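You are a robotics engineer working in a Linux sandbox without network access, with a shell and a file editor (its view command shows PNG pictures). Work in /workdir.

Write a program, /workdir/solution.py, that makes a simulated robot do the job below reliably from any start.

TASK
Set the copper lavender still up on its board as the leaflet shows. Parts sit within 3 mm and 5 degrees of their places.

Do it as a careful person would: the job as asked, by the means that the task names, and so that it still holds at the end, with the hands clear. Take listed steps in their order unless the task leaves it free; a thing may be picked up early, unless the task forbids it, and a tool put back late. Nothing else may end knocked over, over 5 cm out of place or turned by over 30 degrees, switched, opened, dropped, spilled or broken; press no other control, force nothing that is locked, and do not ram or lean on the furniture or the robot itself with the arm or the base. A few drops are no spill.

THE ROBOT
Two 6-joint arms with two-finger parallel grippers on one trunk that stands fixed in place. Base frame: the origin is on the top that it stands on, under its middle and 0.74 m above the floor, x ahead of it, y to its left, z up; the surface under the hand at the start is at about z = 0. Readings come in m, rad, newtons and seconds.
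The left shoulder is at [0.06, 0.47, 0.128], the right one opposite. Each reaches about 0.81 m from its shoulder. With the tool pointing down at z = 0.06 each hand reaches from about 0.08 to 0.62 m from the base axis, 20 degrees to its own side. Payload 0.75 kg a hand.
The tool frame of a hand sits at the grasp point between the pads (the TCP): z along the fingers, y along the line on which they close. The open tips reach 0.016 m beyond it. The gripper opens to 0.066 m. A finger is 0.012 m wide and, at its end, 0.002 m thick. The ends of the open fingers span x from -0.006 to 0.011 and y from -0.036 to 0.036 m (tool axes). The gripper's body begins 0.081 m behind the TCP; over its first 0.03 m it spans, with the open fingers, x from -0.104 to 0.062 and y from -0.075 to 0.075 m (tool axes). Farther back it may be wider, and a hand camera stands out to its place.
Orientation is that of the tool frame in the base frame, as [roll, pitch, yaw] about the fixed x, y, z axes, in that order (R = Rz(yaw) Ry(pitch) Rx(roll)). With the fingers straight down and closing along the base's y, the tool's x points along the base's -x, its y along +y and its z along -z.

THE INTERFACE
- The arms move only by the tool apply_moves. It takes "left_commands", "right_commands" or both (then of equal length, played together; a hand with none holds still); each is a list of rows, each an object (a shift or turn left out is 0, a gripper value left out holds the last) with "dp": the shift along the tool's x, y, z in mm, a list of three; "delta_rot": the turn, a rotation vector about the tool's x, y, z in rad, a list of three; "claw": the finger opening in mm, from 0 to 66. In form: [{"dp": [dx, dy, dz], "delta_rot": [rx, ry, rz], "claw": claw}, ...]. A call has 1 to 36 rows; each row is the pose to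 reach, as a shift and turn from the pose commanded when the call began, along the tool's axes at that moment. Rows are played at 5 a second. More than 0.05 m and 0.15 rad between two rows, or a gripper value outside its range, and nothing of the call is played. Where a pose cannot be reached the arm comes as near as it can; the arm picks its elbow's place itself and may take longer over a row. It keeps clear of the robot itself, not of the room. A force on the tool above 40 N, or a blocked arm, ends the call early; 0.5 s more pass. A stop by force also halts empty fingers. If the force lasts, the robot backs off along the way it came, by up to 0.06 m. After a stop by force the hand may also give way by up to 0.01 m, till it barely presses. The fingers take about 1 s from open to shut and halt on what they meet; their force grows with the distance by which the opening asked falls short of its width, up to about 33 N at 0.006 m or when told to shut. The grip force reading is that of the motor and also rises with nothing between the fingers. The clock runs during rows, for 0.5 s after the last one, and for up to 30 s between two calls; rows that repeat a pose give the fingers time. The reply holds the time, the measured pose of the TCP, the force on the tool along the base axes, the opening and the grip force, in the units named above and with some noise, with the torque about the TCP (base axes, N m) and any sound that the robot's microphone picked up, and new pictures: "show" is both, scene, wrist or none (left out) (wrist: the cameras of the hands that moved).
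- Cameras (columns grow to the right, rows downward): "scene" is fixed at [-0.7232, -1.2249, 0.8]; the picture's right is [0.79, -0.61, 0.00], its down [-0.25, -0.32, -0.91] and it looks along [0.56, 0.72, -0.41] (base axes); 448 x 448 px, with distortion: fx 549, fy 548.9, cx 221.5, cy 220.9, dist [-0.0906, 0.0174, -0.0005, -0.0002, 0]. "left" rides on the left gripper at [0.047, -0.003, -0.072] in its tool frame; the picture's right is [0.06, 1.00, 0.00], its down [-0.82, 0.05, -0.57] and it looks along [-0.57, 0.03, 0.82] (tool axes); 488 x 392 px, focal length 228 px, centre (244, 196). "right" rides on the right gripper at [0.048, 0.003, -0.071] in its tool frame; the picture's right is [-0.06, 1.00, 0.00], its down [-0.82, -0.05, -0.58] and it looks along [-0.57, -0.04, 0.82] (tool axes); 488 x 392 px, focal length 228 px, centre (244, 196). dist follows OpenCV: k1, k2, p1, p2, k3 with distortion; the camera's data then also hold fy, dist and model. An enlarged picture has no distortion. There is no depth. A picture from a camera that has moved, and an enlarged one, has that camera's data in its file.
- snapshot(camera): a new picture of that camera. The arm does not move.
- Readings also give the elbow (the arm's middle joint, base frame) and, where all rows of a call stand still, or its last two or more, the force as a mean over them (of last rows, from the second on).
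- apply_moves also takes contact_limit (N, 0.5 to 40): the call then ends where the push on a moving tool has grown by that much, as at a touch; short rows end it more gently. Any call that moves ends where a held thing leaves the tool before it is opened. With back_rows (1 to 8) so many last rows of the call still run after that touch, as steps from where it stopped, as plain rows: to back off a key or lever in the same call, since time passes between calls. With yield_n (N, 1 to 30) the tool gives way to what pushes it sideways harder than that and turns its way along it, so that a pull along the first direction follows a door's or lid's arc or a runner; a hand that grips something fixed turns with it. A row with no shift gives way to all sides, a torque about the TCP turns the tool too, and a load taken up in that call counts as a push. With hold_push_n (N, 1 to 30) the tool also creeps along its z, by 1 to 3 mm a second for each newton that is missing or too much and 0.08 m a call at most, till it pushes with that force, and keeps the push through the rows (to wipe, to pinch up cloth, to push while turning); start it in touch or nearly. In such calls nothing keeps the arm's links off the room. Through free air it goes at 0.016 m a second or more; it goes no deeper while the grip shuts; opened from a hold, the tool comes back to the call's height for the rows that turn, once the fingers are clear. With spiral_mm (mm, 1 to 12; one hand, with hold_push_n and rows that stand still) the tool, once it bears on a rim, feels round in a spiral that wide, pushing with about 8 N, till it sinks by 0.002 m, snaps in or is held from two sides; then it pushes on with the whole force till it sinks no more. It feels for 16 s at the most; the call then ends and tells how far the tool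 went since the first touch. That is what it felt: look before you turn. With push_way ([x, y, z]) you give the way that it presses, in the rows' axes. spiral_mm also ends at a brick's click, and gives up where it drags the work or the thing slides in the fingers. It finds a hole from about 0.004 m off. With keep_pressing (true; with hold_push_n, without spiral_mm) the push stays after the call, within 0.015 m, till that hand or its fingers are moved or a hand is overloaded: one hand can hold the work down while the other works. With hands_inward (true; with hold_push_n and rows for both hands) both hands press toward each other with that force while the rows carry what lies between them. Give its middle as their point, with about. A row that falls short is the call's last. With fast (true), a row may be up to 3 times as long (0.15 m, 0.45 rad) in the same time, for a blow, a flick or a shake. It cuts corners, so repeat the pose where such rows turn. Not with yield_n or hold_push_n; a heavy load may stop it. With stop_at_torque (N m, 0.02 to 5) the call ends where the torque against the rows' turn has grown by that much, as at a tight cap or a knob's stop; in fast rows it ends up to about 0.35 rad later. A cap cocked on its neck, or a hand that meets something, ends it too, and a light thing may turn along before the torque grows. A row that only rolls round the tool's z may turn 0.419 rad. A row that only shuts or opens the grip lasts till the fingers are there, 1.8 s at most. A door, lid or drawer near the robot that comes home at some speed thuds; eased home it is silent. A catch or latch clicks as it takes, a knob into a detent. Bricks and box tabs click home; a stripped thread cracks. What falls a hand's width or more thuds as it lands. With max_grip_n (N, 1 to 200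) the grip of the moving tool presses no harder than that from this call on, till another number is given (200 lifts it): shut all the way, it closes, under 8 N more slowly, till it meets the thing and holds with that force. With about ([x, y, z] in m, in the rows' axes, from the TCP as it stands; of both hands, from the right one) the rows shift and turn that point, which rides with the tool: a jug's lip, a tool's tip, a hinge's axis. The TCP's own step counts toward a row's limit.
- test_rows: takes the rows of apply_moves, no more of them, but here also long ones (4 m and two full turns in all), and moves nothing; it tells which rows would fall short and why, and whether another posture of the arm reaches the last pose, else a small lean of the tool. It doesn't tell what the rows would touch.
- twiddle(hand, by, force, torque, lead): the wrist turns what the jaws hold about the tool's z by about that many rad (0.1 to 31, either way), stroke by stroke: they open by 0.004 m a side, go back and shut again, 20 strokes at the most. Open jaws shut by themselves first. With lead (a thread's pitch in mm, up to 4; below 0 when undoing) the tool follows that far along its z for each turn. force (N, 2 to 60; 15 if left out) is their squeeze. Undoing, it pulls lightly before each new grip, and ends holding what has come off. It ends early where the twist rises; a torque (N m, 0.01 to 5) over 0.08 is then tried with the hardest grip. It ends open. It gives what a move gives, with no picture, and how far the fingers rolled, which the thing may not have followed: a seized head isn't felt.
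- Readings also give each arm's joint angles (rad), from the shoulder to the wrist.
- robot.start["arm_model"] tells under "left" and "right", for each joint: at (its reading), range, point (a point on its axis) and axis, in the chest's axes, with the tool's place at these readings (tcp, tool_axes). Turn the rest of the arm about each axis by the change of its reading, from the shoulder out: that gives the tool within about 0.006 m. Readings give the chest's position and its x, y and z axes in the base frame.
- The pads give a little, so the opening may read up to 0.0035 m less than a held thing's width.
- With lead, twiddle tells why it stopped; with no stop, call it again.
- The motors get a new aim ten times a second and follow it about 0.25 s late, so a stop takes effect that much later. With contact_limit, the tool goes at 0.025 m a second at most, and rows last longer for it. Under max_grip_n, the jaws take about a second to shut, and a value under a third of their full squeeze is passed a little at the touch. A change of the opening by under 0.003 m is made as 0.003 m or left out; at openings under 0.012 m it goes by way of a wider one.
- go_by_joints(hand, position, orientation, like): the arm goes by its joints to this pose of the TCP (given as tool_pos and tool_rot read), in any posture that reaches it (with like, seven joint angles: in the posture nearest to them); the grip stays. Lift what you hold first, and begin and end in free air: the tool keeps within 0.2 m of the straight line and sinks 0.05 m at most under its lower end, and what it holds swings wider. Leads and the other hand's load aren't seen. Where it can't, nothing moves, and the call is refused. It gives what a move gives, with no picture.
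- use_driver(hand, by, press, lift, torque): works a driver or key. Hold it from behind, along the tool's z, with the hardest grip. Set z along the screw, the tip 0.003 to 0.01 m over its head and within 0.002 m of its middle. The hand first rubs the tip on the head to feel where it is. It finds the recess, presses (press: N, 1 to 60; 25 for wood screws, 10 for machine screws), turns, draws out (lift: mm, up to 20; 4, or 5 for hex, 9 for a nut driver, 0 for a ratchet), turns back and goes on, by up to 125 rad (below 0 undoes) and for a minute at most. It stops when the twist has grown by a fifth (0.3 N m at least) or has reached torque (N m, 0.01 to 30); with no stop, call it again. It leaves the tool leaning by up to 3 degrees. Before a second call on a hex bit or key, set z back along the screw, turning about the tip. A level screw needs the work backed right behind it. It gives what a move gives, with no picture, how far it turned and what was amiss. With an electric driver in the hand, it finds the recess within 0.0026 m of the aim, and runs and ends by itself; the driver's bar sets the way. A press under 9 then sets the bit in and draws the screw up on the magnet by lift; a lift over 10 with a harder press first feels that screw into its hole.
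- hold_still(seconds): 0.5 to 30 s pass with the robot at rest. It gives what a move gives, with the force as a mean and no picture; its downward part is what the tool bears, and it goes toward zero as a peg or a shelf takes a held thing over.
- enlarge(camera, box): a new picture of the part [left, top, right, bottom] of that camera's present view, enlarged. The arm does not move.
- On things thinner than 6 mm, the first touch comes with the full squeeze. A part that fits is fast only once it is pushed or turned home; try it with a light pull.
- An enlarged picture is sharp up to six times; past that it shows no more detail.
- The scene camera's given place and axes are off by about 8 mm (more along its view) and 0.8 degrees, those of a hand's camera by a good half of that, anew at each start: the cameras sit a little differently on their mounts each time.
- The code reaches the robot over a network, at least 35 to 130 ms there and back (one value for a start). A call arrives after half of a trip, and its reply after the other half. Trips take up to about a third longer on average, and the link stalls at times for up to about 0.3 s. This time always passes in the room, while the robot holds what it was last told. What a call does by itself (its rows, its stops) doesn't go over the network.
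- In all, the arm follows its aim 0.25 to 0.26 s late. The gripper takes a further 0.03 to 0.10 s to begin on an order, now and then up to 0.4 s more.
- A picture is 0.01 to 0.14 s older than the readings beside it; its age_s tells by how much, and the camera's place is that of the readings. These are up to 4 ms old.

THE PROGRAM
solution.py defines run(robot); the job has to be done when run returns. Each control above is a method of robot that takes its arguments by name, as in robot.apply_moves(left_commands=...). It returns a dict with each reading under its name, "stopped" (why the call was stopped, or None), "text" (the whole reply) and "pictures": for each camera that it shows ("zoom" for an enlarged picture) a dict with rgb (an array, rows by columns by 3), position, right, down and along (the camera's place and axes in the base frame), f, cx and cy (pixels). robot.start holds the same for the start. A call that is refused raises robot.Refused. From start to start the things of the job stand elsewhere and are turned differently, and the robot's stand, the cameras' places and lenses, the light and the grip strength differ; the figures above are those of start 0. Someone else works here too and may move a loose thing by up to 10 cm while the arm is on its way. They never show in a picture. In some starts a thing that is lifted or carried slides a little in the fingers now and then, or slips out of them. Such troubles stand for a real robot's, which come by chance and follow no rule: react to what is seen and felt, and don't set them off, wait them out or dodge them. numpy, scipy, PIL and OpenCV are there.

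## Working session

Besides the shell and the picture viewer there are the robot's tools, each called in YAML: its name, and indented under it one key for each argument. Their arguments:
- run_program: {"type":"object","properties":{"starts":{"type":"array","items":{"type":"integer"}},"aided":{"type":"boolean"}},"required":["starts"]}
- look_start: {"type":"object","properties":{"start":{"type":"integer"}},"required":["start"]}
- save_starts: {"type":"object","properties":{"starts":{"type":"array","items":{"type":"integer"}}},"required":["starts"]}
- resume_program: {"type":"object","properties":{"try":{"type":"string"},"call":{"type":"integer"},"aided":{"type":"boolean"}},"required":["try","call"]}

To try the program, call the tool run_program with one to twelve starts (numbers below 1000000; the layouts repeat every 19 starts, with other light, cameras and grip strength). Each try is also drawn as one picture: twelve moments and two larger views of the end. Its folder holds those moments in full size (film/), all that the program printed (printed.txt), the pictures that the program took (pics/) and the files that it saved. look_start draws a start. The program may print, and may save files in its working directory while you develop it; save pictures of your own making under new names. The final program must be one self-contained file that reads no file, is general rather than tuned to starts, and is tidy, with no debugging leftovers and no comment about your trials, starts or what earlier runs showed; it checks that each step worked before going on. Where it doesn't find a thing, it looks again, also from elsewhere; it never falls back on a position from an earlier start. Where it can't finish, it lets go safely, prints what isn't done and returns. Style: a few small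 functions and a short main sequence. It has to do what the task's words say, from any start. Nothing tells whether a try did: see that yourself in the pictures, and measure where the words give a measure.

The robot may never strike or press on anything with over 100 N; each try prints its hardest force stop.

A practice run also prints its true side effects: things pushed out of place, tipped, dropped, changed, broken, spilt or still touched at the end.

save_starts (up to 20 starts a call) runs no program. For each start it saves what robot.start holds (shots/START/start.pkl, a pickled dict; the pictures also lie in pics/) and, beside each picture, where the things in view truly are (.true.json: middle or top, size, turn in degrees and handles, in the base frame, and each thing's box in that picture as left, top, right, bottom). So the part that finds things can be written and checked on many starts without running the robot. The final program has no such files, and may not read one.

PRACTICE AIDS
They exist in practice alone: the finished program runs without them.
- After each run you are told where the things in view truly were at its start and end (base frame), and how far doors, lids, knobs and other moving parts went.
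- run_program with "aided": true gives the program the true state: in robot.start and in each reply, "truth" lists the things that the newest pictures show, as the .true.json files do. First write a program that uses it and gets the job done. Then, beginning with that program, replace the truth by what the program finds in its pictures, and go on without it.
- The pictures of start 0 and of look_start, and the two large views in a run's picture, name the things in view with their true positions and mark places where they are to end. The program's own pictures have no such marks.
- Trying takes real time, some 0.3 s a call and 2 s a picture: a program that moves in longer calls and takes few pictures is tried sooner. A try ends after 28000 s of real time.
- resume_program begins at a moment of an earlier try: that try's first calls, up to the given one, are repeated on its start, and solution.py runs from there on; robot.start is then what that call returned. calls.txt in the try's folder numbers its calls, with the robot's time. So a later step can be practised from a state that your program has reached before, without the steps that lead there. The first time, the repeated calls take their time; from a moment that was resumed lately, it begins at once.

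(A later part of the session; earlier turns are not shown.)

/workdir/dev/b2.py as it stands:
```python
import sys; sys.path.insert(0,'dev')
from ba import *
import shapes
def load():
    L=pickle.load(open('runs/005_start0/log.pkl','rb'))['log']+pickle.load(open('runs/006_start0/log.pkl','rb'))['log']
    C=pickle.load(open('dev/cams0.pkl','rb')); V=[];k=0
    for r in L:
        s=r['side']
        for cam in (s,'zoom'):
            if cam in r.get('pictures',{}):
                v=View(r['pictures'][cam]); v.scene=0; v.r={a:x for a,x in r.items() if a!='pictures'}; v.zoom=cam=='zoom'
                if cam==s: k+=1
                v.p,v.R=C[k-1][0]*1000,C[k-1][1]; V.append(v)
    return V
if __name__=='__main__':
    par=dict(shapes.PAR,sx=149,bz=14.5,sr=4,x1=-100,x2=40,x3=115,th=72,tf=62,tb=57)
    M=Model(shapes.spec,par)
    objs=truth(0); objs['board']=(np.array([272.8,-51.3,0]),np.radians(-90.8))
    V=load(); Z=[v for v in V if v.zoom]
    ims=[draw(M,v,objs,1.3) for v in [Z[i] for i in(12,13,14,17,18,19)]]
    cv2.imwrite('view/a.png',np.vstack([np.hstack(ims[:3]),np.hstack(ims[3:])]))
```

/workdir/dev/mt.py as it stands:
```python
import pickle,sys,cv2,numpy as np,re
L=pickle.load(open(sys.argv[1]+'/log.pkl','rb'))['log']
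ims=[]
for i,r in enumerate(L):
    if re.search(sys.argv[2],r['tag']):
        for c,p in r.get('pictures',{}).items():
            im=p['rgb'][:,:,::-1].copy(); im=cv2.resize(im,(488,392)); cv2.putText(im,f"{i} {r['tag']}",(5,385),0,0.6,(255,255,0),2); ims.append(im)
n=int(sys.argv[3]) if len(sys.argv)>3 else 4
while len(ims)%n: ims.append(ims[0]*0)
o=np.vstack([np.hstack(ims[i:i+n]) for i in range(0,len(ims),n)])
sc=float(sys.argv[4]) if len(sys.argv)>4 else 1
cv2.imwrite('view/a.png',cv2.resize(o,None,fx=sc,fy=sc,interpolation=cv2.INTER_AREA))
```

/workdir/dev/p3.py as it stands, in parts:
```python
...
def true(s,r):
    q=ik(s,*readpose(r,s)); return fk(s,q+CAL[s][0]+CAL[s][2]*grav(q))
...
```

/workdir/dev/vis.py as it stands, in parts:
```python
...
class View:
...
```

View /workdir/view/a.png

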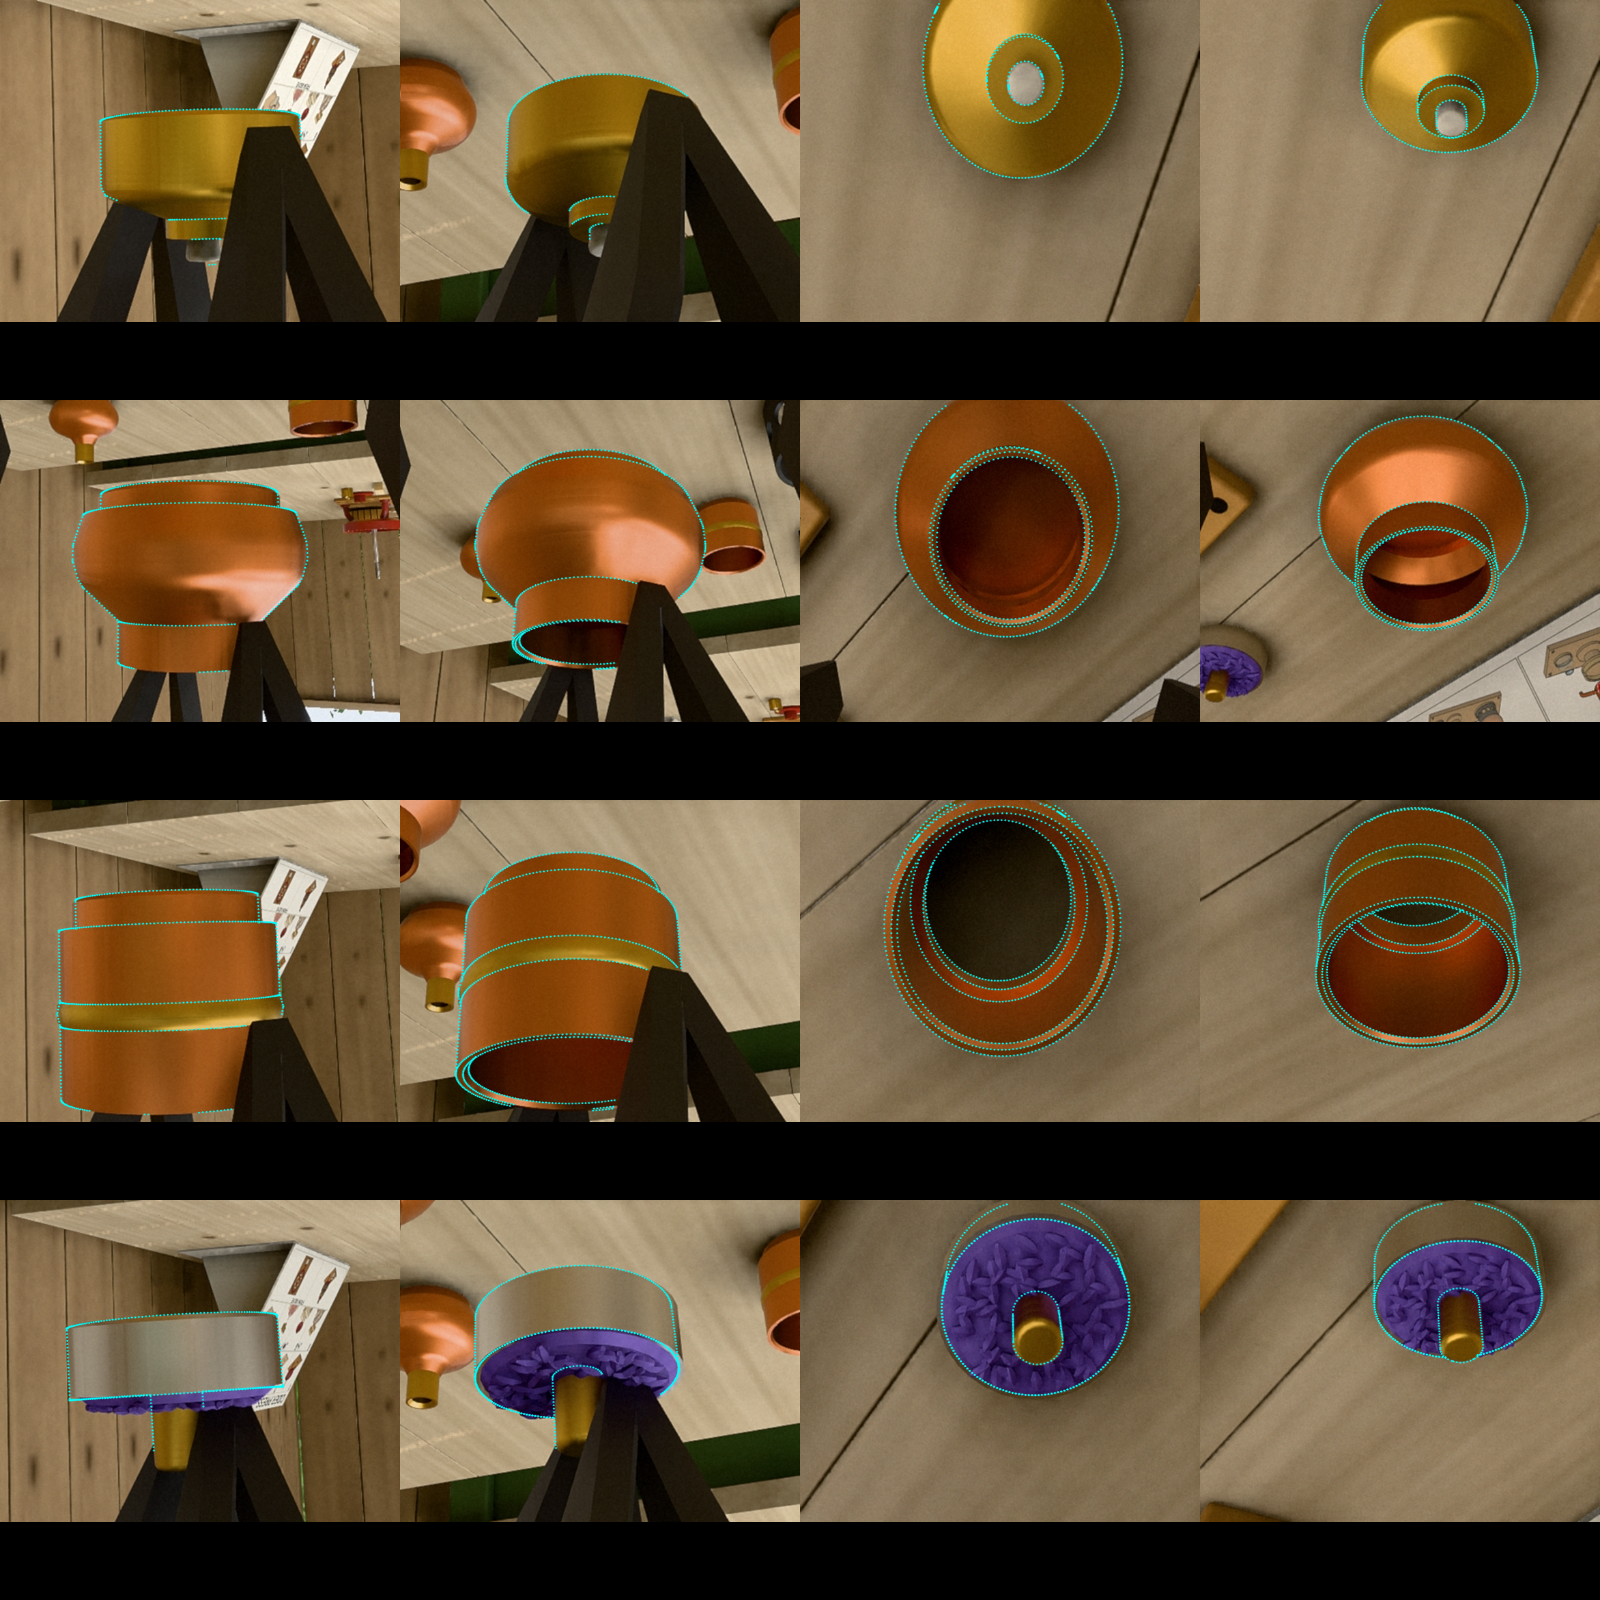

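```bash
cd /workdir; time python3 dev/b4.py head flask cooler ring; cp view/a.png view/b.png; python3 dev/mt.py runs/006_start0 'pipe|cooler' 3 1
```

```text
head [0.29 0.29 0.36 0.29] {'he_o': 8.84, 'he_c': 7.46, 'he_i': 5.37, 'he_z': 46.11, 'he_z6': 1.17, 'he_s': 22.53, 'he_k6': 24.26, 'he_k11': 29.45, 'he_k16': 31.72, 'he_k20': 32.5, 'he_k24': 31.99, 'he_k28': 30.31, 'he_k31': 28.07, 'he_k34': 24.03, 'he_k38': 16.02, 'he_k41': 11.53}
flask [0.62 0.63 0.5  0.67] {'fl_z1': 19.72, 'fl_n': 10.65, 'fl_z2': 30.8, 'fl_i': 10.29}
cooler [0.32 0.33 0.44 0.34] {'cl_b': 33.91, 'cl_h': 66.09, 'cl_i': 30.92, 'cl_o': 8.82, 'cl_c': 7.27, 'cl_ii': 5.29, 'cl_z': 74.75, 'cl_t': 90.4}
ring [0.34 0.54 0.37 0.45 0.38 0.4 ] {'ri_i': 37.81}
real	0m2.776s
user	0m2.643s
sys	0m0.441s
```

View /workdir/view/b.png

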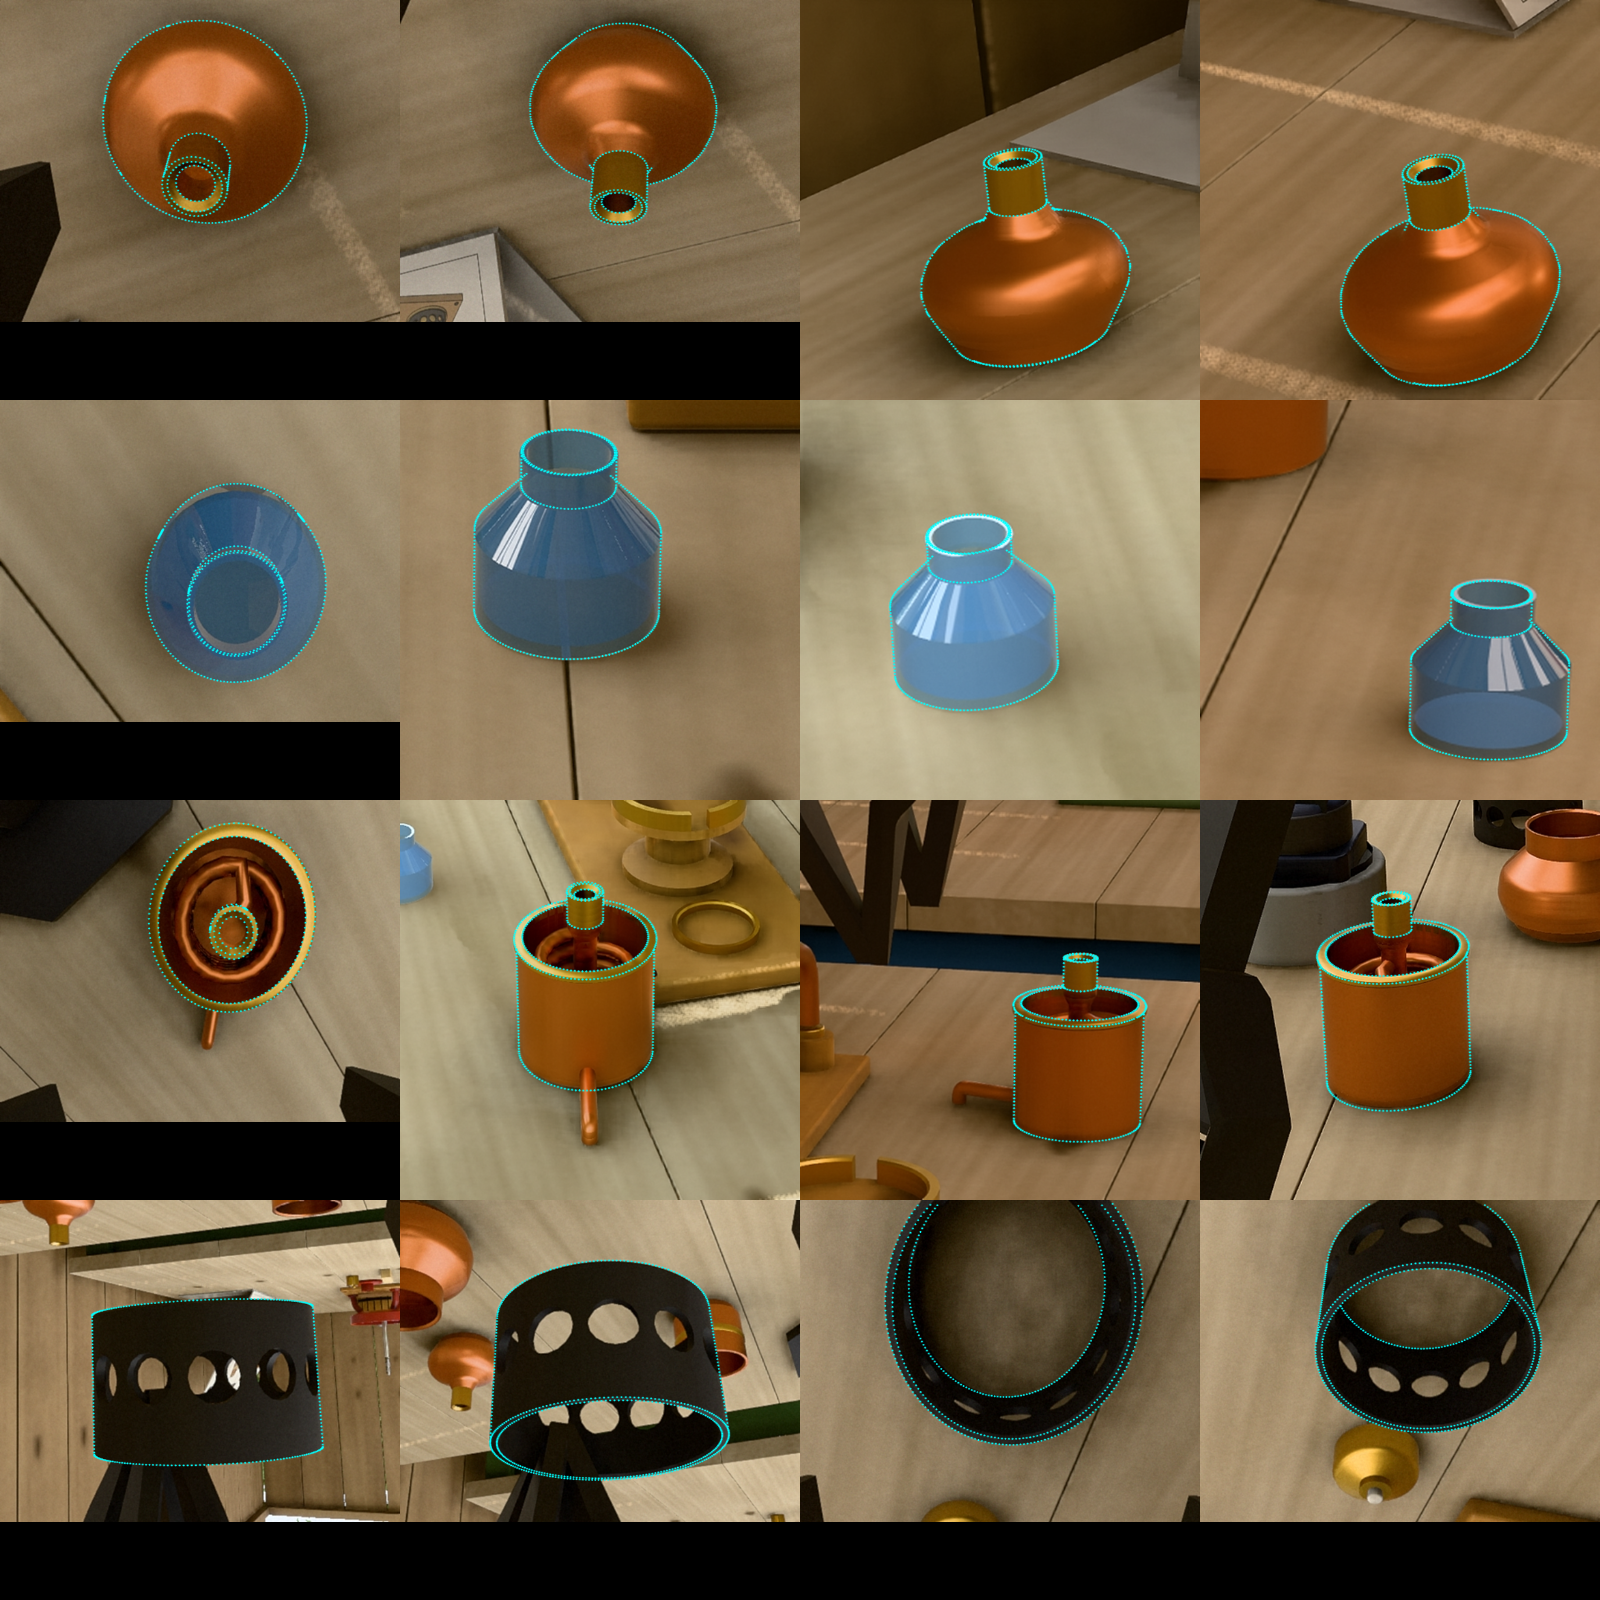

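View /workdir/view/a.png

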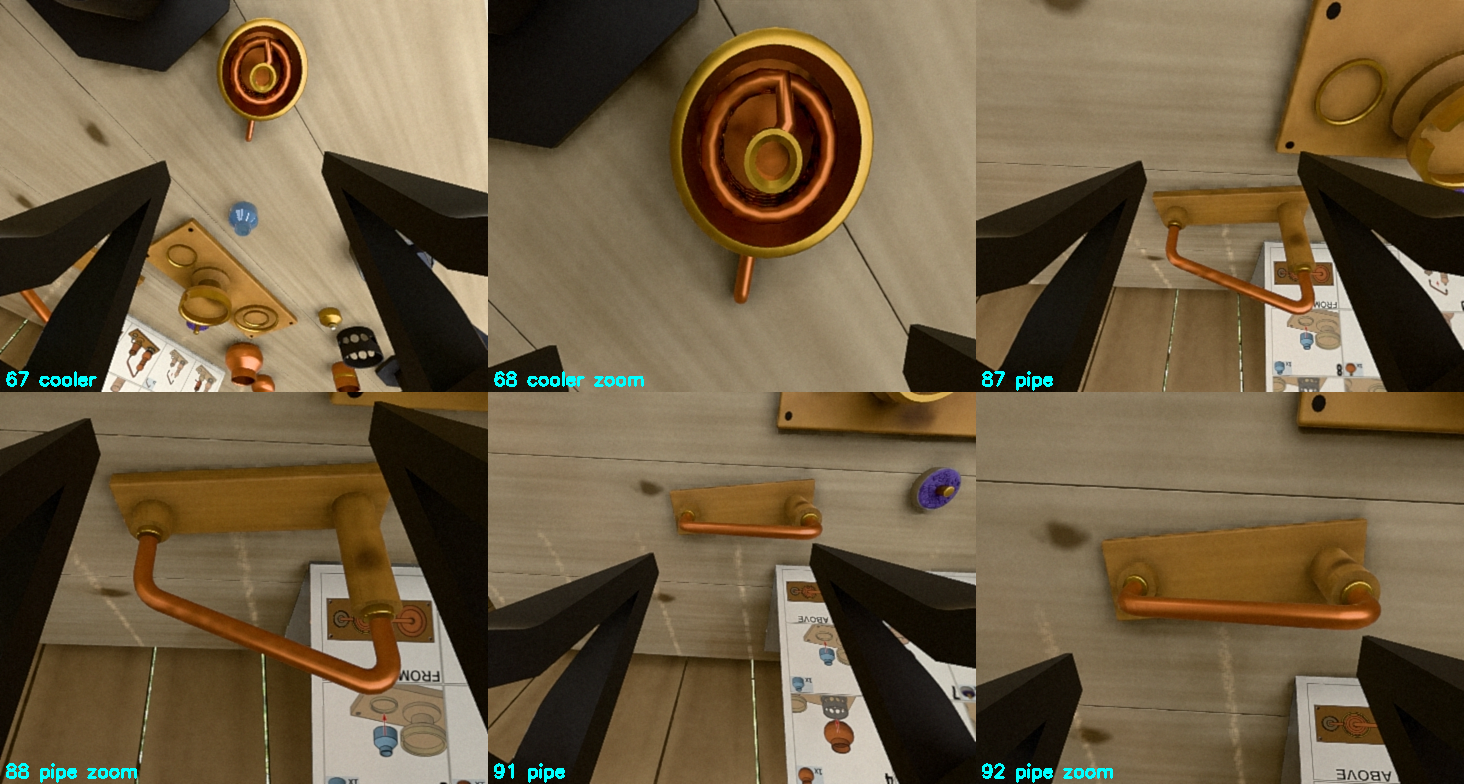

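```bash
cd /workdir; cat > dev/pipe1.py <<'EOF'
import sys; sys.path.insert(0,'dev')
from b2 import *
from scipy.optimize import least_squares
from scipy.spatial import cKDTree
np.set_printoptions(precision=2,suppress=True,linewidth=200)
V=[v for v in load() if v.r['tag'].startswith('pipe') and v.zoom]
T=[t for t in json.load(open('shots/0/pics/000_scene.true.json'))['things'] if 'neck' in t['name']][0]
for v in V: v.at=(np.array([*T['centre'][:2],0])*1000,np.radians(T['yaw']))
for s in (1,5,10,14):
    d=pickle.load(open(f'runs/004_start{s}/zooms.pkl','rb')); k=[x for x in d if x.endswith('pipe')][0]; t=d[k][0]
    v=View(d[k][1]); V.append(v)
    T=[t for t in json.load(open(f'shots/{s}/pics/000_scene.true.json'))['things'] if 'neck' in t['name']][0]
    v.at=(np.array([*T['centre'][:2],0])*1000,np.radians(T['yaw']))
ims=[cv2.resize(v.rgb[:,:,::-1],(600,int(600*v.rgb.shape[0]/v.rgb.shape[1])),interpolation=cv2.INTER_CUBIC) for v in V]
ims=[np.pad(i,((0,600-i.shape[0]),(0,0),(0,0))) for i in ims]
cv2.imwrite('view/a.png',np.vstack([np.hstack(ims[2:4]),np.hstack(ims[4:6])]))
EOF
python3 dev/pipe1.py; python3 dev/mt.py runs/007_start0 '^gripper$' 3 0.9; cp view/a.png view/b.png; python3 dev/pipe1.py
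```

```text
(no output)
```

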